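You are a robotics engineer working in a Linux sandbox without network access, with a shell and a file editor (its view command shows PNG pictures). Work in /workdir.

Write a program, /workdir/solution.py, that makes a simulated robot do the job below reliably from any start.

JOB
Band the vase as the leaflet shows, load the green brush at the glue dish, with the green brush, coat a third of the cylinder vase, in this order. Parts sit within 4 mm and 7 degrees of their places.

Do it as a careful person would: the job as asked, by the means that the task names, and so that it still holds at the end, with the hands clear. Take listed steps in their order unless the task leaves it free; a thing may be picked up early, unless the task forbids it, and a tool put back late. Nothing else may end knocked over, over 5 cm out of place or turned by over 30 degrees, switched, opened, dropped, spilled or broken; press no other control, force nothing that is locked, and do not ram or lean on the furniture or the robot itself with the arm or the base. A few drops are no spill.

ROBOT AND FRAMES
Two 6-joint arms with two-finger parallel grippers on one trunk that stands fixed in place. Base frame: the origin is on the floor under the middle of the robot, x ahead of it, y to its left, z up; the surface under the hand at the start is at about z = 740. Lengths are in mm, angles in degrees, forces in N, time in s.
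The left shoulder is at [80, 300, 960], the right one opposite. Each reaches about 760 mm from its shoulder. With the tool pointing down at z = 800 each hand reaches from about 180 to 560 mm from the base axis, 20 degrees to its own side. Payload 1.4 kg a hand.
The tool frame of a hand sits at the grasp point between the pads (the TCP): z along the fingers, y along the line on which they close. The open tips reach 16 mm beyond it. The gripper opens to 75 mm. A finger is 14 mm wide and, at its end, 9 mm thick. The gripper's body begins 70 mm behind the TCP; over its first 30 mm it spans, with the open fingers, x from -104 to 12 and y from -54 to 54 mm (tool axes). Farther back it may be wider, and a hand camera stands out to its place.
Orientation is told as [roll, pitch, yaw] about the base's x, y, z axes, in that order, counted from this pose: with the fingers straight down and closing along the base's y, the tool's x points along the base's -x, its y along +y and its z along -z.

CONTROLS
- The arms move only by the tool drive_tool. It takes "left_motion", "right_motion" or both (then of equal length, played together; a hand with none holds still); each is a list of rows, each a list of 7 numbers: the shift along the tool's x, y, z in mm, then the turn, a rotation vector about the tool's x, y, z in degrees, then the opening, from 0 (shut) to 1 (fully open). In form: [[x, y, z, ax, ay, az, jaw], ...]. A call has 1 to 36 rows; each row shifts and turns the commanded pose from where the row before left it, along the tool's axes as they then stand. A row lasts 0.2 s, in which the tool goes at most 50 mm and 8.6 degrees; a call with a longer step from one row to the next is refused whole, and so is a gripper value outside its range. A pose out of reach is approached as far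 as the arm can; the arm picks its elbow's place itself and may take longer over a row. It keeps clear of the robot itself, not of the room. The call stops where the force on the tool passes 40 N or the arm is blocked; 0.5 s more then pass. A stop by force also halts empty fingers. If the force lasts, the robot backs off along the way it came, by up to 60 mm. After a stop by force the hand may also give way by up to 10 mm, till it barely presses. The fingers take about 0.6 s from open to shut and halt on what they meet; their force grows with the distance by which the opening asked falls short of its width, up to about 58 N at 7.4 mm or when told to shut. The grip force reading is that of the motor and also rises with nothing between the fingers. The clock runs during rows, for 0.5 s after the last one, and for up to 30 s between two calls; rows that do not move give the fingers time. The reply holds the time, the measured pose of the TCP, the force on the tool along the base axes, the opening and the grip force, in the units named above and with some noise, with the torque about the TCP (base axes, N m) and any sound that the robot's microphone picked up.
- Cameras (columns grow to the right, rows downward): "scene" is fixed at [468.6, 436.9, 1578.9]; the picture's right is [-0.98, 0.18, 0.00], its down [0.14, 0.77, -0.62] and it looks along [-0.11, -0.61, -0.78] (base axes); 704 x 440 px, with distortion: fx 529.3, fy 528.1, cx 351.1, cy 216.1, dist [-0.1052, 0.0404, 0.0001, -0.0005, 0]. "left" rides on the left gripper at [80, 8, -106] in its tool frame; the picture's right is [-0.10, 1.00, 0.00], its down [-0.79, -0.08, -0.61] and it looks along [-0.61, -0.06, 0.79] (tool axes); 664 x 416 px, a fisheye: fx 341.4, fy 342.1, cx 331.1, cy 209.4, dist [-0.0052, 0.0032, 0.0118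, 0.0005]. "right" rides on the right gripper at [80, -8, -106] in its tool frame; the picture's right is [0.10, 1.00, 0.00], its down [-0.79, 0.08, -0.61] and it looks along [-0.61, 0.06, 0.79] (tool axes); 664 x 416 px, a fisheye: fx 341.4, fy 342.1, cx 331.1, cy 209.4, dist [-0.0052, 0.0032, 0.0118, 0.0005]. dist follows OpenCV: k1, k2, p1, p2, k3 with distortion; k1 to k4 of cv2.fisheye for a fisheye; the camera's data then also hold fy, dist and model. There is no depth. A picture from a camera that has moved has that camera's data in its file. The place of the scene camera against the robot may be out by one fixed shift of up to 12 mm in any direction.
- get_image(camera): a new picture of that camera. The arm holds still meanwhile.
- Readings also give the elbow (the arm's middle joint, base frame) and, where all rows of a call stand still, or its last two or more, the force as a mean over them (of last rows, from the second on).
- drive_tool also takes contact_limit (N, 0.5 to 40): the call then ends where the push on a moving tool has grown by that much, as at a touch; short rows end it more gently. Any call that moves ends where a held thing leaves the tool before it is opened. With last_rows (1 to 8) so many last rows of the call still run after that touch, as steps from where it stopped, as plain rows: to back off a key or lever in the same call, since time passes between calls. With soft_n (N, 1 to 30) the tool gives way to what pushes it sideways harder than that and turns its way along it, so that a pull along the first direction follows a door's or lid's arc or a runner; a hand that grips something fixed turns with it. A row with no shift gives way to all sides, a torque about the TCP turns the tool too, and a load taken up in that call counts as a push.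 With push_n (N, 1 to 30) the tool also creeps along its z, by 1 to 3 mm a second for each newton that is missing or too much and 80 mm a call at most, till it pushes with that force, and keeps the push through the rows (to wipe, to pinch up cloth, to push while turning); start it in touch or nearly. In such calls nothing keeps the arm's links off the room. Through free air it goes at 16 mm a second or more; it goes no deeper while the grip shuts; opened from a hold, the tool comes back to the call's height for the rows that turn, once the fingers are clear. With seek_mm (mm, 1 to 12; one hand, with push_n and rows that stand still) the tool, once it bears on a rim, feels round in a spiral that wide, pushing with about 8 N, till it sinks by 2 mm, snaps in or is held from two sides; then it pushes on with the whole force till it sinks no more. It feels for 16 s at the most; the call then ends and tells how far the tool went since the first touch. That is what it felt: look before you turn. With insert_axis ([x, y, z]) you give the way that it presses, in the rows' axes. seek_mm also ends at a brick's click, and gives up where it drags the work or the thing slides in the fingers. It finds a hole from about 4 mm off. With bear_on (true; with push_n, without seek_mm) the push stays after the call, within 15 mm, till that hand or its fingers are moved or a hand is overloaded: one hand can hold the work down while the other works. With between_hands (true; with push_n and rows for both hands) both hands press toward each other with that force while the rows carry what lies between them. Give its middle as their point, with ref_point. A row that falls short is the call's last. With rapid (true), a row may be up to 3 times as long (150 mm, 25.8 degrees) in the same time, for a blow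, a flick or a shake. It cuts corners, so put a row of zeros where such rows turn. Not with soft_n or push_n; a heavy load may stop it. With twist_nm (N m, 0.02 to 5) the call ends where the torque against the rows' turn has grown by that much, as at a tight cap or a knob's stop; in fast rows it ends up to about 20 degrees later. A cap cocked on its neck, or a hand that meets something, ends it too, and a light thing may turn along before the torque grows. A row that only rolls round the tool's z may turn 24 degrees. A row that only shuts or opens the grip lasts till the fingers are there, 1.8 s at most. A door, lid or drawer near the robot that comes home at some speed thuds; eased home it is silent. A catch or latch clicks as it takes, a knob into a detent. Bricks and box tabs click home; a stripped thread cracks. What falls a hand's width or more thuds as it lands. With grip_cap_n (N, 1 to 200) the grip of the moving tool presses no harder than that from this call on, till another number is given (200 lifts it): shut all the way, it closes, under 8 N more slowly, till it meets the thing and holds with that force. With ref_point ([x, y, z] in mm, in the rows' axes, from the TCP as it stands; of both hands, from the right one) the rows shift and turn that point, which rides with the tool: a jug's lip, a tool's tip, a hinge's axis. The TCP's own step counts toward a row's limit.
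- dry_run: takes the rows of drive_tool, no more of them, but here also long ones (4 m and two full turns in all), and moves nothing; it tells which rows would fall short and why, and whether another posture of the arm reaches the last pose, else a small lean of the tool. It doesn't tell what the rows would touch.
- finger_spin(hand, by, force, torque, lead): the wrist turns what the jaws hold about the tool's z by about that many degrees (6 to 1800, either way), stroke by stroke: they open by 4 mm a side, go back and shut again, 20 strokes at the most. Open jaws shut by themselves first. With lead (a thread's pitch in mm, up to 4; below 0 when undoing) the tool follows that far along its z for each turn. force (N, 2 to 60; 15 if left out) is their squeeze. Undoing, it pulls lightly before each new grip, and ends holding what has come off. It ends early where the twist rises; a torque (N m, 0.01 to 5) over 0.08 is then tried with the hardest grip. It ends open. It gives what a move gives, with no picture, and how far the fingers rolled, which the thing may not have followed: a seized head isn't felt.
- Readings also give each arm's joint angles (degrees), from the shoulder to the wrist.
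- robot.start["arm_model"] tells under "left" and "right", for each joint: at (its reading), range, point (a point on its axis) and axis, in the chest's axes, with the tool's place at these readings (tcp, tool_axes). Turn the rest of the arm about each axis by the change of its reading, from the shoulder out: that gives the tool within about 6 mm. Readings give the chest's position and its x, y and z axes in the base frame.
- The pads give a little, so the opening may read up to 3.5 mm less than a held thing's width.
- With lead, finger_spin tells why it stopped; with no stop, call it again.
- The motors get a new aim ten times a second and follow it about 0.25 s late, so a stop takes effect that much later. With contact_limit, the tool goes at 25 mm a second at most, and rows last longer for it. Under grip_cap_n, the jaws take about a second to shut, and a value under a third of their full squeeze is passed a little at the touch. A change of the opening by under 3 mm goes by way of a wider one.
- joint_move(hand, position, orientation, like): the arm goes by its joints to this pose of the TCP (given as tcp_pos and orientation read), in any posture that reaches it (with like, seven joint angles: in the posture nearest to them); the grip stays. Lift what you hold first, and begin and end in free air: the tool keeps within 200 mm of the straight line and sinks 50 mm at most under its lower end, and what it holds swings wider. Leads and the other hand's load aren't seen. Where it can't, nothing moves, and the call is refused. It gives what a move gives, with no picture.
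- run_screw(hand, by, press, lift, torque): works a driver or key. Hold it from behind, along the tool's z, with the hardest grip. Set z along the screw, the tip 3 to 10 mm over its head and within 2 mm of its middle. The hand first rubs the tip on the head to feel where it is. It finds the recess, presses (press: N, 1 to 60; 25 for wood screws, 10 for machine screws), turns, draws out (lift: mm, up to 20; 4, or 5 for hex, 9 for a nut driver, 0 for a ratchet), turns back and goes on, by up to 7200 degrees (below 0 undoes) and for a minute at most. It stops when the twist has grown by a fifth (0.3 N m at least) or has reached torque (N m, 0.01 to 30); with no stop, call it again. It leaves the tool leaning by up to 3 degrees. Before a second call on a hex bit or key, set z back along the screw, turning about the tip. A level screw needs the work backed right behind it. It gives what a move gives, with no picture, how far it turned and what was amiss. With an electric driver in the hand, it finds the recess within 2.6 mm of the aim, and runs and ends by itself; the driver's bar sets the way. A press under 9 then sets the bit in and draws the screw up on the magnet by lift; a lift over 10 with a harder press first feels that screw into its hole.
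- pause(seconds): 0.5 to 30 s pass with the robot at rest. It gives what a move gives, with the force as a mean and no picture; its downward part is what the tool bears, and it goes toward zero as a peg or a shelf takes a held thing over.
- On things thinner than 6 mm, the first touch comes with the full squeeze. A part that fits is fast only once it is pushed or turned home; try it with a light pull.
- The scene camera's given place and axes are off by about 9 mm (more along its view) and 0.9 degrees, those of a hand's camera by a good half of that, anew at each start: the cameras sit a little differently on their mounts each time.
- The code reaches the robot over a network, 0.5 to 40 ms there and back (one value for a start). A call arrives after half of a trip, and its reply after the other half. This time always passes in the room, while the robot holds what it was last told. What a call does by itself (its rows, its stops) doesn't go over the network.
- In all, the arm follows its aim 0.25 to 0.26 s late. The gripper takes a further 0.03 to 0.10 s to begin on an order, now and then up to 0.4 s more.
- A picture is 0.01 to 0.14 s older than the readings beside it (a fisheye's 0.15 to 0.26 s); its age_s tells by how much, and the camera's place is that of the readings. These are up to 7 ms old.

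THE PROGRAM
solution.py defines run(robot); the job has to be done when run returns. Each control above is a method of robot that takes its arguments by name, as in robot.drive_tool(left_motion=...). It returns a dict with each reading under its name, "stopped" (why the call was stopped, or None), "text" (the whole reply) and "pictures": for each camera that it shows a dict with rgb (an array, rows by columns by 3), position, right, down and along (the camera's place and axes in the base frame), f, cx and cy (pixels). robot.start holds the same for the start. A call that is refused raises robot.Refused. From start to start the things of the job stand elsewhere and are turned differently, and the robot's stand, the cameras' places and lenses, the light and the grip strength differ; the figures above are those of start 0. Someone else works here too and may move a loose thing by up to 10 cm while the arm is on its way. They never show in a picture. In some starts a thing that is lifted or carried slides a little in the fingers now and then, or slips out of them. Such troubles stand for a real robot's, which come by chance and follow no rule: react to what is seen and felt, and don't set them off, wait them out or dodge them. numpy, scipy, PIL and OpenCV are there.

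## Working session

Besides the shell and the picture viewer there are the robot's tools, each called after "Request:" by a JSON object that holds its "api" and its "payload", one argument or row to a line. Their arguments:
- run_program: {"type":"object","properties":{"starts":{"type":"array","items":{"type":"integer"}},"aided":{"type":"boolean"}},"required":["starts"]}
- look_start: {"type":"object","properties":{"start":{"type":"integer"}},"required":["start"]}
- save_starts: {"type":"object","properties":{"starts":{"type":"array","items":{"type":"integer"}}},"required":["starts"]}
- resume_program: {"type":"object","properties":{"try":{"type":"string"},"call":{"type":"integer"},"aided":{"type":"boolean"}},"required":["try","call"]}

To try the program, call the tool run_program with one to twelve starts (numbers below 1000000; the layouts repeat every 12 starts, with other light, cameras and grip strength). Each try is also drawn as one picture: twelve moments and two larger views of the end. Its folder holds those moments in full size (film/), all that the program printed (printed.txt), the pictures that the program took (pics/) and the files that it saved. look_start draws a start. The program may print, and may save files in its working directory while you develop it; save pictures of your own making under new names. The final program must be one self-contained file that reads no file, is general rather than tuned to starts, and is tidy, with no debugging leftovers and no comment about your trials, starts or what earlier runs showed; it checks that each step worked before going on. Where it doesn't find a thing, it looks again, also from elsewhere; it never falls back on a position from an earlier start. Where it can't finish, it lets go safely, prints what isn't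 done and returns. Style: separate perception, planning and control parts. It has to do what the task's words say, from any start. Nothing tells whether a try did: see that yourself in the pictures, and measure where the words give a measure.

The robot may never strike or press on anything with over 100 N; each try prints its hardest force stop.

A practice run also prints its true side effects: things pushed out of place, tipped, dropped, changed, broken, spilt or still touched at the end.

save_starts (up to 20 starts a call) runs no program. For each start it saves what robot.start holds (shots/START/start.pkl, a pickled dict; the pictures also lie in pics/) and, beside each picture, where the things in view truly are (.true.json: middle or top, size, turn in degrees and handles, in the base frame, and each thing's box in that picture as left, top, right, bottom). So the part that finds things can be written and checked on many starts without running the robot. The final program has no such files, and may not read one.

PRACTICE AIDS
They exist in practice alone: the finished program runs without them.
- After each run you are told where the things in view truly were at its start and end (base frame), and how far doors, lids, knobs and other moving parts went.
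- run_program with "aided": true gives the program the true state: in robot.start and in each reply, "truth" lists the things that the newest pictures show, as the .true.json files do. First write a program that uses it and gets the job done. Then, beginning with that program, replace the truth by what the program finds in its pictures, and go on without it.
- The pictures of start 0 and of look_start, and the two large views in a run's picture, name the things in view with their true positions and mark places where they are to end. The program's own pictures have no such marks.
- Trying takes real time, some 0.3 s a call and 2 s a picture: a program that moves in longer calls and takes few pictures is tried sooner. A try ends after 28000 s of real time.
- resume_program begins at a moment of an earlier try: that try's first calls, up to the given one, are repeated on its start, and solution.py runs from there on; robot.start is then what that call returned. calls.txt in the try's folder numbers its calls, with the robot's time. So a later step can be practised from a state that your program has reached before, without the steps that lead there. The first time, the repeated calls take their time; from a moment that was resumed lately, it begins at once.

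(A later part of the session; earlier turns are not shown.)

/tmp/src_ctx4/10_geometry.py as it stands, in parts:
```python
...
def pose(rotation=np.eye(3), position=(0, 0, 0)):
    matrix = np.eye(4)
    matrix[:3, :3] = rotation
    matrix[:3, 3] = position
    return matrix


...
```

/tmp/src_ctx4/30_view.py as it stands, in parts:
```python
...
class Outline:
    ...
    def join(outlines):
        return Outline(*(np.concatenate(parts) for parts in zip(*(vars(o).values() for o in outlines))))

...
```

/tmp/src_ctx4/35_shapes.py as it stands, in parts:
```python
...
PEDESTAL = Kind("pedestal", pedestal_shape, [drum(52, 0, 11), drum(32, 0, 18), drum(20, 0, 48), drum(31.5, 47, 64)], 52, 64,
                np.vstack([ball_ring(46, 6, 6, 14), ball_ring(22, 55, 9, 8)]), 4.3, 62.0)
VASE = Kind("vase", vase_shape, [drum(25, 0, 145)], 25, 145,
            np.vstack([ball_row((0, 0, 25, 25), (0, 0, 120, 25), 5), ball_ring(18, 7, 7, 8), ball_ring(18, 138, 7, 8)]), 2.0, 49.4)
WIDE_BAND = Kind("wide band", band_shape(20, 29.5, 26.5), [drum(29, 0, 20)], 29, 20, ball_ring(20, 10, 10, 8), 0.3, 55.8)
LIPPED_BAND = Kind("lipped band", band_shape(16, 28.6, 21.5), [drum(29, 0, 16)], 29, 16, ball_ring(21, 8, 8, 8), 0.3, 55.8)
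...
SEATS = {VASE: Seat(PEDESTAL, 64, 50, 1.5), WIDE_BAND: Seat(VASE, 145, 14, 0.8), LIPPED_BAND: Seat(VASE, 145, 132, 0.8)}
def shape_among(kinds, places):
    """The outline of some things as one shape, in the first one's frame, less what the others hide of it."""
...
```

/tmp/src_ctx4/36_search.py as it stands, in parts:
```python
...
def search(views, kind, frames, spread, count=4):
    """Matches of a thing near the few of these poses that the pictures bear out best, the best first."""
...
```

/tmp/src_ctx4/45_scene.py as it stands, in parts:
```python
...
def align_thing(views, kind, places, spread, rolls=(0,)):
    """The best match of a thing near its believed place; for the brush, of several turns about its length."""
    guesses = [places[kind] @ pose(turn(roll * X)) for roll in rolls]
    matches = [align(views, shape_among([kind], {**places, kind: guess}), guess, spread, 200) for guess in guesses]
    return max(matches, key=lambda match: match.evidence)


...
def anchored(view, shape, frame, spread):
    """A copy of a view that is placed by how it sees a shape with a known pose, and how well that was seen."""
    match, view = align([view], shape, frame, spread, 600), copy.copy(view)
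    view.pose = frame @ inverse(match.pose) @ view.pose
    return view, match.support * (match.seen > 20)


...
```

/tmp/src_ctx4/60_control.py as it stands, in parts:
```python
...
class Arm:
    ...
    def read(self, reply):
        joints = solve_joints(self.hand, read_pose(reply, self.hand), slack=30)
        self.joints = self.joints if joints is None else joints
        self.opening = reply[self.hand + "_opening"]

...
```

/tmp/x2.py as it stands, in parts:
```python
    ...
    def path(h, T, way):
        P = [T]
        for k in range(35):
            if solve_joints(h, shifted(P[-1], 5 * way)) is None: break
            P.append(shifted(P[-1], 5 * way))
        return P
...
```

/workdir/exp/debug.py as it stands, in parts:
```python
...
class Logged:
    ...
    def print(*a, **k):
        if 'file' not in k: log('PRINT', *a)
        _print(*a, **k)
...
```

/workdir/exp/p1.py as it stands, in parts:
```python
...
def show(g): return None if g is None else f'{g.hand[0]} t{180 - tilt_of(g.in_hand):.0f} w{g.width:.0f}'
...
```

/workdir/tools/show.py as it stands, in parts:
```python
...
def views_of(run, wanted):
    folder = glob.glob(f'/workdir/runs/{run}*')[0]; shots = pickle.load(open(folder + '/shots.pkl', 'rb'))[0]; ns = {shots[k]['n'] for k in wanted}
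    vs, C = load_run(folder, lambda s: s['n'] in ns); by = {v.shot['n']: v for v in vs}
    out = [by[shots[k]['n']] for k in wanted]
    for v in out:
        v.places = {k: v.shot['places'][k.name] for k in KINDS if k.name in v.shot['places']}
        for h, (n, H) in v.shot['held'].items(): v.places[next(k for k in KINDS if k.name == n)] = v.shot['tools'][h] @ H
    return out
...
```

View /tmp/a.png

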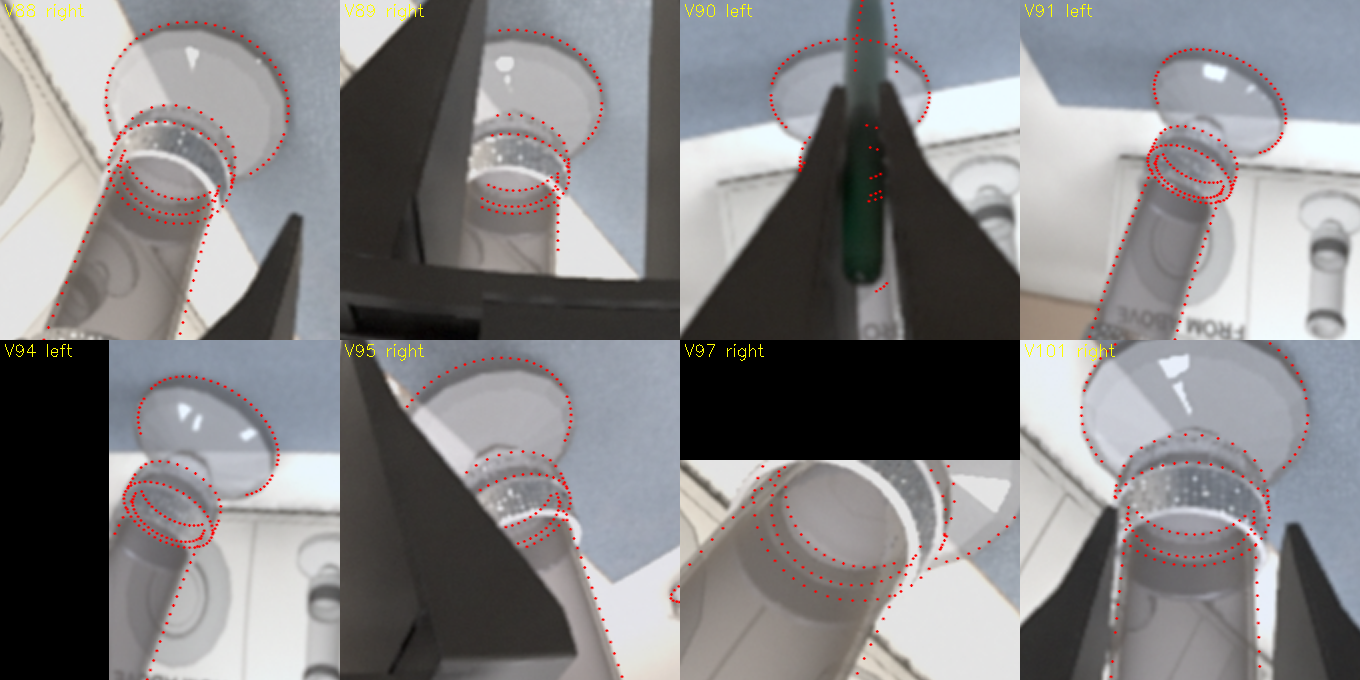

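```bash
cd /workdir; export OMP_NUM_THREADS=1; cat > /tmp/c3.py <<'EOF'
exec(open('/workdir/tools/show.py').read().split("if __name__")[0])
import re
for folder in sorted(sum((glob.glob(f'/workdir/runs/{r}*') for r in sys.argv[1:]), [])):
    log = open(folder + '/log.txt').read(); out = []
    for name, absent, tower in (('vase', WIDE_BAND, [PEDESTAL, VASE]), ('wide band', LIPPED_BAND, [PEDESTAL, VASE, WIDE_BAND]), ('wide band', WIDE_BAND, [PEDESTAL, VASE]), ('lipped band', LIPPED_BAND, [PEDESTAL, VASE, WIDE_BAND])):
        m = re.search(r'check_seat \(V(\d+) V(\d+)\) ' + name + ' = True', log)
        if not m: continue
        vs = views_of(os.path.basename(folder), [int(m.group(1)), int(m.group(2))])
        places = {PEDESTAL: vs[0].places[PEDESTAL]}
        for k in SEATS: places[k] = places[SEATS[k].base] @ pose(position=SEATS[k].rest * Z)
        pl = {k: places[k] for k in tower + [absent]}
        an = [anchored(v, shape_among(tower, pl), places[PEDESTAL], (3, 3, 2, 0.6, 0.6, 0.5))[0] for v in vs]
        out.append(('' if absent.name == name else 'no ') + absent.name[:4] + ' ' + '/'.join(f'{align_thing(a, absent, pl, (1, 1, 1, 1, 1, 0)).support:.2f}' for a in (an[:1], an[1:], an)))
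    print(os.path.basename(folder), ' | '.join(out), flush=True)
EOF
python /tmp/c3.py 038 > /tmp/p1.txt & python /tmp/c3.py 036 > /tmp/p2.txt; wait; cat /tmp/p1.txt /tmp/p2.txt
```

```text
038_start84 no wide 0.21/0.16/0.19 | no lipp 0.24/0.29/0.25 | wide 0.74/0.53/0.56 | lipp 0.80/0.56/0.62
038_start85 no wide 0.23/0.16/0.16 | no lipp 0.34/0.06/0.20 | wide 0.52/0.44/0.39 | lipp 0.78/0.57/0.66
038_start86 no wide 0.07/0.21/0.12 | no lipp 0.22/0.36/0.28 | wide 0.55/0.46/0.44 | lipp 0.76/0.61/0.48
038_start87 no wide 0.13/0.19/0.15 | no lipp 0.21/0.15/0.18 | wide 0.69/0.42/0.50 | lipp 0.43/0.63/0.39
038_start88 no wide 0.14/0.19/0.16 | no lipp 0.32/0.27/0.23 | wide 0.46/0.38/0.41 | lipp 0.60/0.58/0.55
038_start89 no wide 0.13/0.13/0.13 | no lipp 0.39/0.21/0.30 | wide 0.50/0.50/0.48 | lipp 0.72/0.54/0.60
038_start90 no wide 0.12/0.14/0.11 | no lipp 0.20/0.23/0.20 | wide 0.77/0.36/0.52 | lipp 0.86/0.56/0.55
038_start91 no wide 0.10/0.31/0.15 | no lipp 0.19/0.48/0.27 | wide 0.79/0.43/0.55 | lipp 0.84/0.61/0.64
038_start92 no wide 0.18/0.10/0.15 | no lipp 0.26/0.34/0.23 | wide 0.82/0.36/0.54 | lipp 0.82/0.51/0.61
038_start93 no wide 0.12/0.16/0.13 | no lipp 0.18/0.42/0.21 | wide 0.73/0.42/0.48 | lipp 0.80/0.60/0.61
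038_start94 no wide 0.07/0.14/0.11 | no lipp 0.21/0.17/0.18 | wide 0.52/0.49/0.45 | lipp 0.64/0.52/0.47
038_start95 no wide 0.22/0.16/0.17 | no lipp 0.18/0.23/0.19 | wide 0.63/0.41/0.44 | lipp 0.53/0.53/0.52
036_start72 no wide 0.15/0.17/0.16
036_start73 no wide 0.29/0.15/0.17 | no lipp 0.19/0.14/0.16 | wide 0.54/0.44/0.43 | lipp 0.82/0.51/0.62
036_start74 no wide 0.07/0.16/0.12 | no lipp 0.18/0.02/0.13 | wide 0.59/0.45/0.46 | lipp 0.72/0.60/0.47
036_start75 no wide 0.12/0.12/0.12 | no lipp 0.19/0.23/0.18 | wide 0.73/0.37/0.49 | lipp 0.49/0.69/0.51
036_start76 no wide 0.16/0.22/0.20 | no lipp 0.32/0.31/0.22 | wide 0.52/0.46/0.41 | lipp 0.77/0.64/0.57
036_start77 no wide 0.18/0.09/0.17
036_start78 no wide 0.07/0.12/0.10 | no lipp 0.23/0.27/0.26 | wide 0.75/0.67/0.60 | lipp 0.73/0.62/0.56
036_start79 no wide 0.12/0.19/0.15 | no lipp 0.24/0.22/0.24 | wide 0.53/0.53/0.43 | lipp 0.83/0.57/0.61
036_start80 no wide 0.07/0.19/0.13 | no lipp 0.23/0.27/0.24 | wide 0.79/0.50/0.56 | lipp 0.68/0.63/0.60
036_start81 no wide 0.11/0.21/0.16 | no lipp 0.19/0.22/0.17 | wide 0.82/0.46/0.57 | lipp 0.69/0.62/0.60
036_start82 no wide 0.16/0.17/0.15 | no lipp 0.26/0.39/0.27 | wide 0.51/0.49/0.41 | lipp 0.65/0.54/0.49
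036_start83 no wide 0.00/0.17/0.13 | no lipp 0.16/0.12/0.14 | wide 0.64/0.41/0.47 | lipp 0.58/0.59/0.57
```

```bash
cd /workdir; wc -l src/*; cat src/80_coating.py
```

```text
    17 src/00_head.py
   105 src/10_geometry.py
    28 src/12_solids.py
   157 src/20_body.py
   273 src/30_view.py
   258 src/35_shapes.py
   157 src/36_search.py
   137 src/40_calibration.py
   221 src/45_scene.py
   120 src/50_room.py
    44 src/52_plans.py
   162 src/54_grasps.py
   253 src/56_brushwork.py
   152 src/60_control.py
   159 src/65_hands.py
   210 src/70_assembly.py
   248 src/80_coating.py
   110 src/90_run.py
  2811 total

# ======================================================================================
# The job: working with the brush
# ======================================================================================

PASSING_SPREAD = {HELPER: (0.5, 3.0, 4.0, 1.2, 4.0, 1.2), PAINTER: (4.0, 4.0, 4.0, 1.5, 3.0, 1.5)}
SIDE_VIEW_SPREAD = (3.0, 0.3, 5.0, 0.3, 4.0, 1.0)
CLOSE_UP_SPREAD = np.array([4.0, 4.0, 3.0, 0.5, 0.5, 0.0])
STROKES_PER_DIP, MOST_SWEEPS = 10, 3
MOST_REGRIPS = 4
SHARE_PER_LOAD, SHARE_WANTED = 0.27, 0.37
LEAST_USED_PER_STROKE, MOST_USED_PER_STROKE = 0.045, 0.13
TINT_OF_GLUE, FADING_PER_LOAD, FADING_WHEN_SPENT = 0.55, 0.172, 0.25


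class Coat:
    """How far the coating has come. Glue does not show on the glass, so its share is reckoned from how the bristles fade."""

    def __init__(self):
        self.share, self.sweeps, self.harder = 0.0, 0, 0.0
        self.to_do, self.unreckoned = [], []
        self.strokes_left, self.dipped = 0, False
        self.dry = self.full = self.spent = None

    @property
    def finished(self):
        return self.share > SHARE_WANTED or (self.sweeps >= MOST_SWEEPS and not self.to_do and not self.unreckoned)

    def refill(self, tint):
        """Note the bristles' tint after a dip. Tells whether they have taken up glue."""
        self.dipped = False
        if tint < (self.dry + TINT_OF_GLUE if None in (self.spent, self.full) else (self.spent + self.full) / 2 - 0.03):
            return False
        self.full, self.strokes_left = tint, STROKES_PER_DIP
        return True

    def forget_tints(self):
        """The next tint cannot be compared with the earlier ones, so the strokes since the last dip count as little as they may."""
        self.share += LEAST_USED_PER_STROKE * len(self.unreckoned) * SHARE_PER_LOAD * (self.sweeps == 1)
        self.full, self.spent, self.unreckoned, self.strokes_left = None, None, [], 0

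    def reckon(self, tint):
        """Count the glue that has gone since the last dip. Stripes that cannot have got their part are to be brushed again."""
        if self.full is None:
            return
        fading = (self.full - tint) / (self.full - self.dry)
        used = float(np.clip(fading / FADING_PER_LOAD, 0, min(MOST_USED_PER_STROKE * len(self.unreckoned), 1)))
        self.share += used * SHARE_PER_LOAD
        if fading > FADING_WHEN_SPENT:
            self.to_do = self.unreckoned[-3:] + self.to_do
        elif self.sweeps == 1 and self.harder < 4 and used < 0.04 * (len(self.unreckoned) - 2):
            self.to_do, self.harder = self.unreckoned + self.to_do, self.harder + 2.5
        self.spent, self.unreckoned = tint, []


class Painter(Builder):
    """Takes the brush, loads it, coats the vase and puts the brush back."""

    def __init__(self, robot):
        super().__init__(robot)
        self.coat, self.dip_height, self.regrips = Coat(), 3.0, 0
        self.brush_home = self.showing = self.examined_opening = None

    def has_pen_grip(self):
        return self.holder_of(BRUSH) == PAINTER and self.arms[PAINTER].grasp.for_painting

    def ready_to_paint(self):
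        arm = self.arms[PAINTER]
        return self.has_pen_grip() and (sits_as_pen(arm.in_hand, arm.opening) or self.regrips >= MOST_REGRIPS)

    def pick_up_brush(self):
        """Take the brush across its handle, if possible so that the helper can pass it on."""
        self.park_both()
        middle = self.scene.places[BRUSH][:3, 3]
        view = self.look_at(min(HANDS, key=lambda hand: reach_from(hand, middle)), middle, 250, 60)
        self.confirm([view or self.look("scene")], BRUSH)
        place = self.scene.places[BRUSH]
        self.brush_home = place if self.brush_home is None else self.brush_home
        grasps = cross_grasps(self.scene, HELPER, place, self.empty_space)
        passable = (grasp for grasp in grasps if plan_handover(grasp, pen_grasps(), self.empty_space))
        grasp = next(itertools.chain(passable, grasps), None) or next(iter(cross_grasps(self.scene, PAINTER, place, self.empty_space)), None)
        if grasp is None:
            raise Setback("no hand can take the brush")
        self.park(OTHER[grasp.hand])
        self.take(BRUSH, grasp)

    def lay_brush(self, places):
        hand = self.holder_of(BRUSH)
        arm = self.arms[hand]
        brush = plan_laying(self.empty_space(hand, opening=arm.grasp.opening), arm.in_hand, arm.grasp.opening, places)
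        if brush is None:
            raise Setback("there is no place for the brush")
        self.park(OTHER[hand])
        self.go(hand, laying_pose(arm.in_hand, shifted(brush, LIFT * Z)))
        self.check_grip(hand, self.look(hand), must_see=False)
        self.slide(hand, laying_pose(arm.in_hand, shifted(brush, -1 * Z)), 30, free=False)
        self.release(hand)
        self.withdraw(hand, 70)
        self.confirm([self.look(hand)], BRUSH)

    def hand_over(self, giver, grasps):
        """Pass the brush to the other hand, which takes it in one of these grasps. Tells whether there was a way to do so."""
        arm = self.arms[giver]
        plan = plan_handover(replace(arm.grasp, in_hand=arm.in_hand), grasps, self.empty_space)
        if plan is None:
            return False
        frame, grasp = plan
        self.park(grasp.hand)
        self.go(giver, frame @ inverse(arm.in_hand))
        self.check_grip(giver)
        self.scene.places[BRUSH] = self.tool(giver) @ arm.in_hand
        self.close_on(BRUSH, grasp, spread_about(self.tool(giver), PASSING_SPREAD[giver], self.scene.places[BRUSH]))
        arm.held = None
        arm.grip(arm.grasp.opening)
        self.withdraw(giver, arm.grasp.stand_off + 15)
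        self.park(giver)
        self.check_grip(grasp.hand)
        return True

    def pass_to_helper(self, places):
        """Give the brush to the helper, if it can take it so that it could lay it on one of the first of some places."""
        for place in places[:7]:
            if self.hand_over(PAINTER, cross_grasps(self.scene, HELPER, place, self.empty_space, CENTRED, 3)):
                return

    def take_brush(self):
        """Bring the brush into the painter's grasp, by way of the helper's."""
        self.examined_opening, self.coat.strokes_left = None, 0
        if self.has_pen_grip():
            self.regrips += 1
            self.pass_to_helper(brush_places(self.scene))
        elif self.holder_of(BRUSH) is None:
            self.coat.forget_tints()
            self.pick_up_brush()
        if self.holder_of(BRUSH) != HELPER or not self.hand_over(HELPER, pen_grasps()):
            self.lay_brush(brush_places(self.scene))
            raise Setback("the brush had to be laid down to be taken in another way")

    def put_brush_back(self):
        """Lay the brush where it was first found, or else as near to there as can be."""
        places = brush_places(self.scene, self.brush_home)
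        if self.has_pen_grip() and len(self.arms[PAINTER].shunned) < 5:
            self.pass_to_helper(places)
        self.lay_brush(places)

    def tip(self, tool):
        return tool @ tip_frame(self.arms[PAINTER].in_hand)

    def grip_is_known(self):
        """Whether the brush sticks out as far as it was seen to. Its own hand's camera cannot tell, but its tapered handle does."""
        return self.examined_opening is not None and abs(self.arms[PAINTER].opening - self.examined_opening) < 1

    def examine(self):
        """Show the brush to the helper's camera, which sees from the side how it sits in the fingers. Gives the bristles' tint.

        Tints are compared, so the same view is used again for as long as it serves."""
        arm = self.arms[PAINTER]
        self.park(HELPER)
        if self.showing is None:
            self.coat.forget_tints()
        showing, self.showing = self.showing or plan_showing(self.space(PAINTER), self.space(HELPER), arm.in_hand), None
        if showing is None:
            raise Setback("the brush cannot be shown to the other hand")
        self.go(PAINTER, showing[0] @ inverse(tip_frame(arm.in_hand)))
        self.check_grip(PAINTER)
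        if not self.try_go(HELPER, showing[1:]):
            raise Setback(f"there is no clear way for the {HELPER} hand")
        seen = self.scene.from_aside(self.look(HELPER), arm.posture, BRUSH, arm.in_hand, SIDE_VIEW_SPREAD)
        tint = None if seen is None else bristle_tint(seen[0], self.tool(PAINTER) @ seen[1])
        if tint is None:
            raise Setback("the bristles are not to be seen")
        arm.in_hand, self.showing, self.examined_opening = seen[1], showing, arm.opening
        self.coat.dry = tint if self.coat.dry is None else self.coat.dry
        self.park(HELPER)
        self.check_grip(PAINTER)
        return tint

    def reckon(self):
        self.coat.reckon(self.examine())

    def check_load(self):
        """See that the brush has taken up glue. It goes deeper next time if it has not."""
        if not self.coat.refill(self.examine()):
            self.dip_height = max(self.dip_height - 3, -6)
            raise Setback("the brush has not taken up glue")

    def dip(self):
        """Lower the bristles nearly to the floor of the dish. They go less deep next time if they have pushed it along."""
        arm = self.arms[PAINTER]
        tip = plan_dip(self.space(PAINTER), arm.in_hand, self.scene.places[DISH])
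        if tip is None:
            raise Setback("the brush cannot reach into the dish")

        def tool_at(height):
            return shifted(self.scene.places[DISH] @ tip, height * Z) @ inverse(tip_frame(arm.in_hand))

        self.go(PAINTER, tool_at(ABOVE_DISH))
        view = self.look(PAINTER)
        self.confirm([view], DISH)
        self.check_grip(PAINTER, view)
        before = self.scene.places[DISH]
        for height in (DISH_HEIGHT + 6, 17):
            self.slide(PAINTER, tool_at(height), 40)
        self.slide(PAINTER, tool_at(self.dip_height), 40, free=False)
        arm.wait(5)
        self.coat.dipped = True
        self.slide(PAINTER, tool_at(ABOVE_DISH), 50, free=False)
        if not self.scene.confirm([self.look(PAINTER)], DISH) or length(difference(self.scene.places[DISH], before)[:2]) > 3:
            self.dip_height = min(self.dip_height + 2, 5)

    def press_at(self, stroke, height, way_in):
        """Slide the tip to a height on the vase and press it on, till it has pushed the glass away or is held back by it."""
        vase = self.scene.places[VASE]
        for harder in (0, 3):
            aim = stroke.pressing(self.arms[PAINTER].in_hand, vase, height, self.coat.harder + harder)
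            self.slide(PAINTER, [*way_in, aim], 40, free=False)
            aimed, reached = (length(local(vase, self.tip(tool)[:3, 3])[:2]) for tool in (aim, self.tool(PAINTER)))
            if reached < VASE.radius - 1.5 or reached > aimed + 6:
                return
            way_in = []

    def brush_stripe(self):
        """Brush the next stripe from top to bottom. Every other sweep round the vase runs between the stripes of the one before."""
        arm, coat = self.arms[PAINTER], self.coat
        if not coat.to_do:
            coat.to_do = plan_sweep(self.space(PAINTER), arm.in_hand, self.scene.places[VASE], coat.sweeps % 2 * STRIPE / 2)
            coat.sweeps += 1
            if not coat.to_do:
                raise Setback("the brush cannot reach the vase")
        stroke = plan_stroke(self.space(PAINTER), arm.in_hand, self.scene.places[VASE], coat.to_do.pop(0))

        def way_out(height):
            return stroke.way_out(arm.in_hand, self.scene.places[VASE], height)

        if stroke.effort < math.inf:
            self.go(PAINTER, way_out(STROKE_TOP)[-1])
            view = self.look(PAINTER, learn=False)
            self.confirm([view], VASE, CLOSE_UP_SPREAD)
            self.check_grip(PAINTER, view)
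        if stroke.effort < math.inf and self.ready_to_paint():
            coat.unreckoned.append(stroke.azimuth)
            coat.strokes_left -= 1
            self.press_at(stroke, STROKE_TOP, way_out(STROKE_TOP)[:1])
            self.press_at(stroke, STROKE_BOTTOM, [])
            self.slide(PAINTER, way_out(STROKE_BOTTOM), 70, free=False)
        if not coat.to_do:
            coat.strokes_left = 0
```

```bash
cd /workdir; cat src/70_assembly.py
```

```text
# ======================================================================================
# The job: finding the things and putting the vase together
# ======================================================================================

LAST_GAP, FIRST_DEPTH = 10.0, 12.0


class Builder(Worker):
    """Finds things, takes them and seats them."""

    def begin(self):
        """Learn how the cameras sit, clear the view and find the board roughly."""
        pictures = self.robot.start["pictures"]
        for hand, arm in self.arms.items():
            self.calibration.find_mount(View(pictures[hand]), arm.posture)
        views = [self.view_of(picture, camera) for camera, picture in pictures.items()]
        for hand in HANDS:
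            with contextlib.suppress(Setback):
                self.slide(hand, parking_pose(hand), 200)
        self.calibration.expect_board(views + [self.look("scene")])

    def locate(self):
        """Look around, round by round, until no thing is missing."""
        views = []
        for looks in lookouts(self.calibration.board, self.scene.last_seen(self.missing())):
            for hand, point, distance, elevation in looks:
                self.park(OTHER[hand])
                views.append(self.look_at(hand, point, distance, elevation))
            self.park(hand)
            views = [view for view in views if view is not None] + [self.look("scene")]
            if not self.calibration.board_settled or sum(map(self.calibration.revise, views)) < 2:
                self.calibration.settle_board(views)
                for view in views:
                    self.calibration.revise(view)
            self.scene.find(views, self.missing())
            if not self.missing():
                return
        raise Setback("the " + " and the ".join(kind.name for kind in self.missing()) + " cannot be found")

    def confirm(self, views, kind, spread=None):
        if not self.scene.confirm(views, kind, spread):
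            raise Setback(f"the {kind.name} is not where it was")

    def holder_of(self, kind):
        return next((hand for hand, arm in self.arms.items() if arm.held is kind), None)

    def close_on(self, kind, grasp, spread=None):
        """Come up to a thing, looking on the way, and grip it."""
        hand, arm = grasp.hand, self.arms[grasp.hand]

        def aim():
            return self.scene.places[kind] @ inverse(grasp.in_hand)

        arm.grasp = grasp
        arm.grip(grasp.opening)
        self.go(hand, backed_off(aim(), grasp.stand_off))
        self.confirm([self.look(hand)], kind, spread)
        self.slide(hand, backed_off(aim(), 0.55 * grasp.stand_off), 60)
        self.confirm([self.look(hand)], kind, spread)
        self.reach(hand, aim())
        arm.grip(0)
        place = self.scene.lift(kind)
        if not grasp.holds_at(arm.opening):
            raise Setback(f"the fingers have not closed on the {kind.name}")
        arm.held, arm.in_hand = kind, squared(kind, inverse(self.tool(hand)) @ place, grasp)

    def take(self, kind, grasp):
        """Grip a thing and lift it. A part that slides far through the fingers is let down again."""
        hand, arm = grasp.hand, self.arms[grasp.hand]
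        self.close_on(kind, grasp)
        gripped, place = arm.in_hand, self.tool(hand) @ arm.in_hand
        self.slide(hand, shifted(self.tool(hand), LIFT * Z), free=False)
        self.check_grip(hand)
        if kind.radius and slip_between(gripped, arm.in_hand)[0] > 15:
            self.slide(hand, shifted(place, -2 * Z) @ inverse(arm.in_hand), 25, free=False)
            self.release(hand)
            self.withdraw(hand, grasp.stand_off)
            raise Setback(f"the {kind.name} has slid through the fingers")

    def check_grip(self, hand, view=None, must_see=True):
        """Feel that a thing is still held, and see how it sits in the fingers."""
        arm = self.arms[hand]
        if not arm.grasp.holds_at(arm.opening):
            raise Setback(f"the {arm.held.name} has slipped out of the fingers")
        in_hand = self.scene.in_hand([view or self.look(hand, learn=False)], arm.held, self.tool(hand), arm.in_hand, arm.grasp.spread)
        if in_hand is not None:
            arm.in_hand = in_hand
        elif must_see:
            raise Setback(f"the {arm.held.name} does not sit in the fingers as it should")

    def release(self, hand):
        """Open the fingers, and believe the thing to stay where it is."""
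        arm = self.arms[hand]
        self.scene.places[arm.held] = self.tool(hand) @ arm.in_hand
        arm.held = None
        arm.grip(arm.grasp.opening)

    def fetch(self, kind):
        """Take a part so that it can be seated, after moving it first if it lies too awkwardly."""
        for moved in (False, True):
            self.park_both()
            grasp = plan_grasp(self.scene, kind, self.scene.places[kind], clasps(kind), self.empty_space)
            if grasp is not None:
                return self.take(kind, grasp)
            if not moved:
                self.move(kind)
        raise Setback(f"no hand can take the {kind.name}")

    def move(self, kind):
        """Stand a round thing on a better place."""
        self.park_both()
        plan = plan_move(self.scene, kind, self.empty_space)
        if plan is None:
            raise Setback(f"no hand can move the {kind.name} to a better place")
        grasp, site = plan
        self.take(kind, grasp)
        self.set_down(grasp.hand, [site])

    def set_down(self, hand, sites):
        """Stand a held round thing on the first of some level places that will do."""
        arm = self.arms[hand]
        kind, space = arm.held, self.empty_space(hand, opening=arm.grasp.opening)
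        for site in sites:
            effort, spin = best_arrival(space, kind, arm.in_hand, site, 0)
            if effort < math.inf:
                break
        else:
            raise Setback(f"the {kind.name} cannot be set down")
        self.park(OTHER[hand])
        self.go(hand, shifted(spun(site, spin), hover_of(kind) * Z) @ inverse(arm.in_hand))
        self.check_grip(hand, must_see=False)
        self.slide(hand, shifted(spun(site, spin), -3 * Z) @ inverse(arm.in_hand), 25, free=False)
        self.release(hand)
        self.scene.places[kind] = self.scene.levelled(self.scene.places[kind])
        self.withdraw(hand, 80)
        self.confirm([self.look(hand)], kind)

    def watch(self, hand, point, tools):
        """Have a hand look at a point from the side, out of the way of some poses of the other hand."""
        space, other = self.space(hand), self.space(OTHER[hand])
        busy = [replace(space, other_arm=other.balls_at(joints)) for joints in map(other.joints_for, tools) if joints is not None]
        aside = (joints for joints in viewpoints(space, point, 230, 20) if all(each.clearance(joints) > 32 for each in busy))
        if not self.try_go(hand, aside):
            raise Setback(f"the {hand} hand finds no place to watch from")
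        return self.look(hand)

    def line_up(self, hand, approach, aside):
        """Bring a held part square over its seat, or as far aside of it as asked. Gives its foot and the gap that is left."""
        doubt = 4.0
        for _ in range(8):
            measured = approach.measure({camera: self.look(camera, learn=False) for camera in HANDS}, self.tool(hand), doubt)
            if measured is None:
                raise Setback(f"the {approach.kind.name} and its seat are not both to be seen")
            (offset, lean), doubt = measured, 2.0
            self.arms[hand].in_hand = approach.seen[hand][0]
            part = self.tool(hand) @ self.arms[hand].in_hand
            foot, gap = part[:3, 3], -offset[2]
            downward = self.descent(hand, foot)[1]
            miss = offset + aside - gap * downward
            if length(lean) > 2.0 or length(miss) > 4.0 or not 4 < gap < 18:
                self.slide(hand, nudged(part, np.r_[offset + aside - LAST_GAP * downward, lean]) @ inverse(part) @ self.tool(hand), 25)
            elif length(miss) > approach.seat.slack:
                self.nudge(hand, foot, miss, 0.6 * approach.seat.slack)
            else:
                break
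        return foot, gap

    def insert(self, hand, approach):
        """Lower a part into the mouth of its seat, trying a little to each side if it stands on the rim. Gives its depth."""
        outward = direction(bearing_from(hand, self.tool(hand)[:3, 3]))
        for aside in (0 * Z, 0 * Z, outward, -outward, np.cross(Z, outward), np.cross(outward, Z)):
            foot, gap = self.line_up(hand, approach, aside * approach.seat.slack)
            travel = self.lower(hand, foot, gap + FIRST_DEPTH)
            if travel > gap + 5.5:
                return travel - gap
            self.lower(hand, foot - travel * Z, -LAST_GAP)
        raise Setback(f"the {approach.kind.name} does not go into its seat")

    def seat(self, kind):
        """Put a part on its base, under the eyes of both hands."""
        if self.holder_of(kind) is None:
            self.fetch(kind)
        hand, seat = self.holder_of(kind), SEATS[kind]
        arm, watcher = self.arms[hand], OTHER[hand]
        mouth, depth = seat_of(self.scene, kind, arm.in_hand)
        effort, spin = best_arrival(self.empty_space(hand, [VASE]), kind, arm.in_hand, mouth, depth)
        if effort == math.inf:
            self.set_down(hand, free_sites(self.scene, kind, mouth)[:30:3])
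            raise Setback(f"the {kind.name} cannot be brought to its seat in this grip")

        def tool_at(height):
            return spun(self.scene.places[seat.base], spin) @ pose(position=(seat.mouth + height) * Z) @ inverse(arm.in_hand)

        planned = arm.in_hand
        self.park(watcher)
        self.go(hand, tool_at(hover_of(kind)))
        self.check_grip(hand)
        if np.any(slip_between(planned, arm.in_hand) > (8, 6)):
            raise Setback(f"the {kind.name} has shifted in the fingers")
        self.confirm([self.watch(watcher, mouth[:3, 3], [tool_at(-depth), backed_off(tool_at(-depth), 80)])], seat.base)
        entered = self.insert(hand, Approach(self.scene, kind, arm.in_hand))
        home = depth + (2 if depth >= seat.mouth - seat.rest else 0)
        self.slide(hand, shifted(self.tool(hand), (entered - home) * mouth[:3, 2]), 30, free=False)
        self.release(hand)
        self.withdraw(hand, 85)
        views = [self.look(hand), self.look_at(watcher, carry(self.scene.places[seat.base], (seat.rest + 15) * Z), 240, 25)]
        if not self.scene.check_seat([view for view in views if view], kind):
            raise Setback(f"the {kind.name} does not sit in its place")
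```

```bash
cd /workdir; cat src/45_scene.py
```

```text
# ======================================================================================
# Perception: where the things are
# ======================================================================================

SURE_MERIT = 4.3
FIRM_SUPPORT, SURE_SUPPORT, LEAST_SUPPORT, CLOSE_SUPPORT = 0.6, 0.42, 0.33, 0.27
LEVEL_SPREAD = np.array([3.0, 3.0, 0.8, 0.4, 0.4, 1.0])
ASLANT_SPREAD = np.array([3.0, 3.0, 2.0, 2.0, 2.0, 1.0])
LOOSE_SPREAD = np.array([4.0, 4.0, 4.0, 2.5, 2.5, 2.5])
GRIP_SPREAD = (2.5, 1.0, 2.5, 1.5, 4.0, 1.5)


def align_thing(views, kind, places, spread, rolls=(0,)):
    """The best match of a thing near its believed place; for the brush, of several turns about its length."""
    guesses = [places[kind] @ pose(turn(roll * X)) for roll in rolls]
    matches = [align(views, shape_among([kind], {**places, kind: guess}), guess, spread, 200) for guess in guesses]
    return max(matches, key=lambda match: match.evidence)


def slips(kind, in_hand, down, end_on):
    """Poses in the tool frame to which a held thing may have slid or turned. Seen end on, a slide cannot be told from a tilt."""
    axis = in_hand[:3, 2 if kind.radius else 0]
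    shifts = [distance * axis for distance in ((-8, 8) if kind.radius else (-20, -10, 10, 20)) if not end_on]
    if kind is VASE:
        ways = [-axis] if angle_between(-axis, down) < 20 else [-axis, unit(down * (1, 0, 1))]
        shifts += [distance * way for distance in range(16, 57, 8) for way in ways]
    pivots = [pose(turn(angle * Y)) @ in_hand for angle in (-24, -12, 12, 24)]
    rolls = [in_hand @ pose(turn(angle * X)) for angle in (-45, -30, -15, 15, 30, 45) if kind is BRUSH]
    return [shifted(in_hand, shift) for shift in shifts] + pivots + rolls


def anchored(view, shape, frame, spread):
    """A copy of a view that is placed by how it sees a shape with a known pose, and how well that was seen."""
    match, view = align([view], shape, frame, spread, 600), copy.copy(view)
    view.pose = frame @ inverse(match.pose) @ view.pose
    return view, match.support * (match.seen > 20)


class Scene:
    """The believed poses of the things that are at rest and not lost."""

    def __init__(self):
        self.calibration = Calibration()
        self.places = {}
        self.traces = {}
        self.seated = set()

    def lose(self, kind, place):
        self.places.pop(kind, None)
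        self.seated.discard(kind)
        self.traces[kind] = place

    def lift(self, kind):
        """Note that a thing is no longer at rest, and give where it was."""
        self.lose(kind, self.places[kind])
        return self.traces[kind]

    def last_seen(self, kinds):
        """The place on the ground near which one of these things was last seen, or None."""
        for kind in kinds:
            if kind in self.traces:
                return on_ground(self.calibration.board, self.traces[kind][None, :3, 3])[0]
        return None

    def ground(self):
        return [TABLE, BOARD_SOLIDS[0].at(self.calibration.board)]

    def solids(self, without=()):
        rests = [solid.at(self.calibration.board) for solid in BOARD_SOLIDS[1:]]
        return rests + [solid.at(place) for kind, place in self.places.items() if kind not in without for solid in kind.solids]

    def unexplored(self, missing):
        """Solids that cover all places where the missing things may stand."""
        heights = [kind.height + SEATS[VASE].rest * (kind is VASE and kind in self.traces) for kind in missing]
        solids = [block((-420, -200, 0), (320, 200, max(height, DISH_HEIGHT) + 5)) for height in heights]
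        if LEAFLET in missing:
            solids.append(block((-330, -20, -200), (330, 320, 0)).at(pose(position=(0, 135, -8)) @ LEAFLET_SHEET))
        return [replace(solid.at(self.calibration.board), opaque=False) for solid in solids]

    def is_level(self, place):
        ground = on_ground(self.calibration.board, place[None, :3, 3])[0]
        return tilt_of(place) < 3.5 and abs(place[2, 3] - ground[2]) < 4.5

    def levelled(self, place):
        ground = on_ground(self.calibration.board, place[None, :3, 3])[0]
        return flat_pose(*ground, heading(place[:3, 0]))

    def find(self, views, kinds):
        """Search the pictures for some things, and note those that are found beyond doubt."""
        board, found = self.calibration.board, []
        for kind in sorted(kinds, key=KINDS.index):
            leaflet = self.places.get(LEAFLET)
            matches = search(views, kind, *likely_poses(views, kind, board, leaflet))
            if kind is VASE and matches[0].merit < 1.4 * SURE_MERIT:
                matches += search(views, kind, toppled(board, leaflet), np.full(6, 4.0))
            if kind is BRUSH:
                matches = [align_thing(views, kind, {kind: matches[0].pose}, ASLANT_SPREAD, range(-75, 91, 15))]
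            sure = [match for match in matches if match.merit > SURE_MERIT and match.support > SURE_SUPPORT]
            if kind is LEAFLET and sure:
                self.places[kind] = self.levelled(sure[0].pose)
            found += [(kind, match) for match in sure]
        for kind, match in sorted(found, key=lambda entry: -entry[1].support):
            taken = [other.middle(place) for other, place in self.places.items() if other.radius]
            if kind not in self.places and all(length(kind.middle(match.pose) - middle) > 20 for middle in taken if kind.radius):
                self.places[kind] = match.pose
                self.confirm(views, kind)
        for kind, seat in SEATS.items():
            if kind in kinds and kind not in self.places and seat.base in self.tower():
                self.check_seat(views, kind, SURE_SUPPORT)

    def tower(self):
        """The pedestal and the parts that have been seen to sit on it."""
        return [kind for kind in (PEDESTAL, *SEATS) if kind in self.places and (kind is PEDESTAL or kind in self.seated)]

    def confirm(self, views, kind, spread=None):
        """Look for a thing at its believed place and correct that. A thing that is not there counts as lost."""
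        group = self.tower() if kind in self.tower() else [kind]
        guess = before = self.places[group[0]]
        usual = LOOSE_SPREAD if kind is BRUSH else ASLANT_SPREAD
        if kind is not BRUSH and self.is_level(before):
            guess, usual = self.levelled(before), LEVEL_SPREAD
        match = align(views, shape_among(group, self.places), guess, usual if spread is None else spread, 500)
        there = match.support > LEAST_SUPPORT and match.seen > 20
        for member in group:
            if there:
                self.places[member] = match.pose @ inverse(before) @ self.places[member]
            else:
                self.lift(member)
        return there

    def check_seat(self, views, kind, least_support=LEAST_SUPPORT):
        """See how a part that has been let go sits on its base. A part that is not there counts as lost."""
        seat, tower = SEATS[kind], self.tower()
        seated = self.places[seat.base] @ pose(position=seat.rest * Z)
        places = {**self.places, kind: seated}
        views = [anchored(view, shape_among(tower, places), places[PEDESTAL], (3, 3, 2, 0.6, 0.6, 0.5))[0] for view in views]
        best = align_thing(views, kind, places, (1, 1, 1, 1, 1, 0))
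        higher = [seated @ pose(position=height * Z) for height in np.arange(7, seat.mouth - seat.rest + 4, 7)]
        rival = max((align_thing(views, kind, {**places, kind: guess}, (1.5, 1.5, 2, 2, 2, 0)) for guess in higher), key=lambda match: match.evidence)
        best = rival if rival.outdoes(best) else best
        self.lose(kind, seated)
        if best.support > least_support and best.seen > 15:
            off_seat = inverse(seated) @ best.pose
            if max(off_seat[2, 3], length(off_seat[:2, 3])) < 2.5 + 1.5 * seat.slack and tilt_of(off_seat) < 5:
                self.seated.add(kind)
            self.places[kind] = seated if kind in self.seated else best.pose
        return kind in self.seated

    def in_hand(self, views, kind, tool, guess, spread):
        """A held thing's pose in the tool frame, or None where the pictures do not show it there."""
        def fit(in_hand):
            places = {**self.places, kind: tool @ in_hand}
            return align_thing(views, kind, places, spread_about(tool, spread, places[kind]))

        best = fit(guess)
        for _ in range(3):
            if best.support > FIRM_SUPPORT and kind is not VASE:
                break
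            start = inverse(tool) @ best.pose if best.support > CLOSE_SUPPORT else guess
            rival = max(map(fit, slips(kind, start, -tool[2, :3], spread[2] == 0)), key=lambda match: match.evidence)
            if not rival.outdoes(best):
                break
            best = rival
        return inverse(tool) @ best.pose if best.support > CLOSE_SUPPORT and best.seen > 20 else None

    def from_aside(self, view, posture, kind, guess, spread):
        """Another camera's view of a hand, placed by the fingers, and the held thing's pose in the tool frame; or None."""
        tool, deeper = self.calibration.tool(posture), copy.copy(view)
        deeper.open_to = view.open_to + 40
        placed, support = anchored(deeper, gripper_shape(posture.hand, posture.opening), tool, (5, 5, 5, 0.6, 0.6, 0.6))
        placed.open_to = view.open_to
        in_hand = self.in_hand([placed], kind, tool, guess, spread) if support > LEAST_SUPPORT else None
        return None if in_hand is None else (placed, in_hand)


def bristle_tint(view, brush):
    """The logarithm of blue over red on the flat of the bristles, which glue turns from yellow to pale blue; None where it is hidden."""
    bristles = carry(brush, box_points(range(86, 102), range(-5, 6), [0]))
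    if view.sees(bristles).mean() < 0.9:
        return None
    red, _, blue = view.sample(view.rgb, view.project(bristles)).mean(axis=0) * view.white
    return math.log(blue / red)


class Approach:
    """Follows a held part and the mouth that it is to enter. Each camera compares the two for itself,
    so that the cameras' own places do not matter."""

    def __init__(self, scene, kind, in_hand):
        self.scene, self.kind, self.seat = scene, kind, SEATS[kind]
        self.seen = {hand: (in_hand, scene.places[self.seat.base]) for hand in HANDS}

    def measure(self, views, tool, doubt):
        """From the part's foot to the mouth, and the turn that makes their axes parallel; or None."""
        base, offsets, weights, leans, lean_weights = self.seat.base, [], [], [], []
        for hand, view in views.items():
            in_hand, base_pose = self.seen[hand]
            shift = base_pose @ inverse(self.scene.places[base])
            places = {kind: shift @ self.scene.places[kind] for kind in self.scene.tower()} | {self.kind: tool @ in_hand}
            mouth = pose(position=carry(base_pose, self.seat.mouth * Z))
            priors = {self.kind: np.diag(np.square([doubt, doubt, doubt, 1.5, 1.5, 0])),
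                      base: spread_about(mouth, (doubt, doubt, doubt, 0.4, 0.4, 0), base_pose)}
            part, target = (align_thing([view], kind, places, prior) for kind, prior in priors.items())
            if min(part.support, target.support) < LEAST_SUPPORT or min(part.seen, target.seen) < 15:
                continue
            self.seen[hand] = inverse(tool) @ part.pose, target.pose
            foot, mouth = part.pose[:3, 3], carry(target.pose, self.seat.mouth * Z)
            along = (mouth - view.eye) / 140
            covariance = (part.covariance_at(foot, priors[self.kind] * 4) + target.covariance_at(mouth, priors[base] * 4)
                          + (0.04 * np.eye(3) + 0.5 * np.outer(along, along)) * (along @ along))
            offsets.append(mouth - foot)
            weights.append(np.linalg.inv(covariance))
            leans.append(turn_between(part.pose[:3, 2], target.pose[:3, 2]))
            lean_weights.append(np.outer(unit(along), unit(along)) + 0.25 * np.eye(3))
        return (weighted_mean(offsets, weights), weighted_mean(leans, lean_weights)) if offsets else None


def weighted_mean(vectors, weights):
    return np.linalg.solve(np.sum(weights, axis=0), np.einsum("kij,kj->i", weights, vectors))
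```

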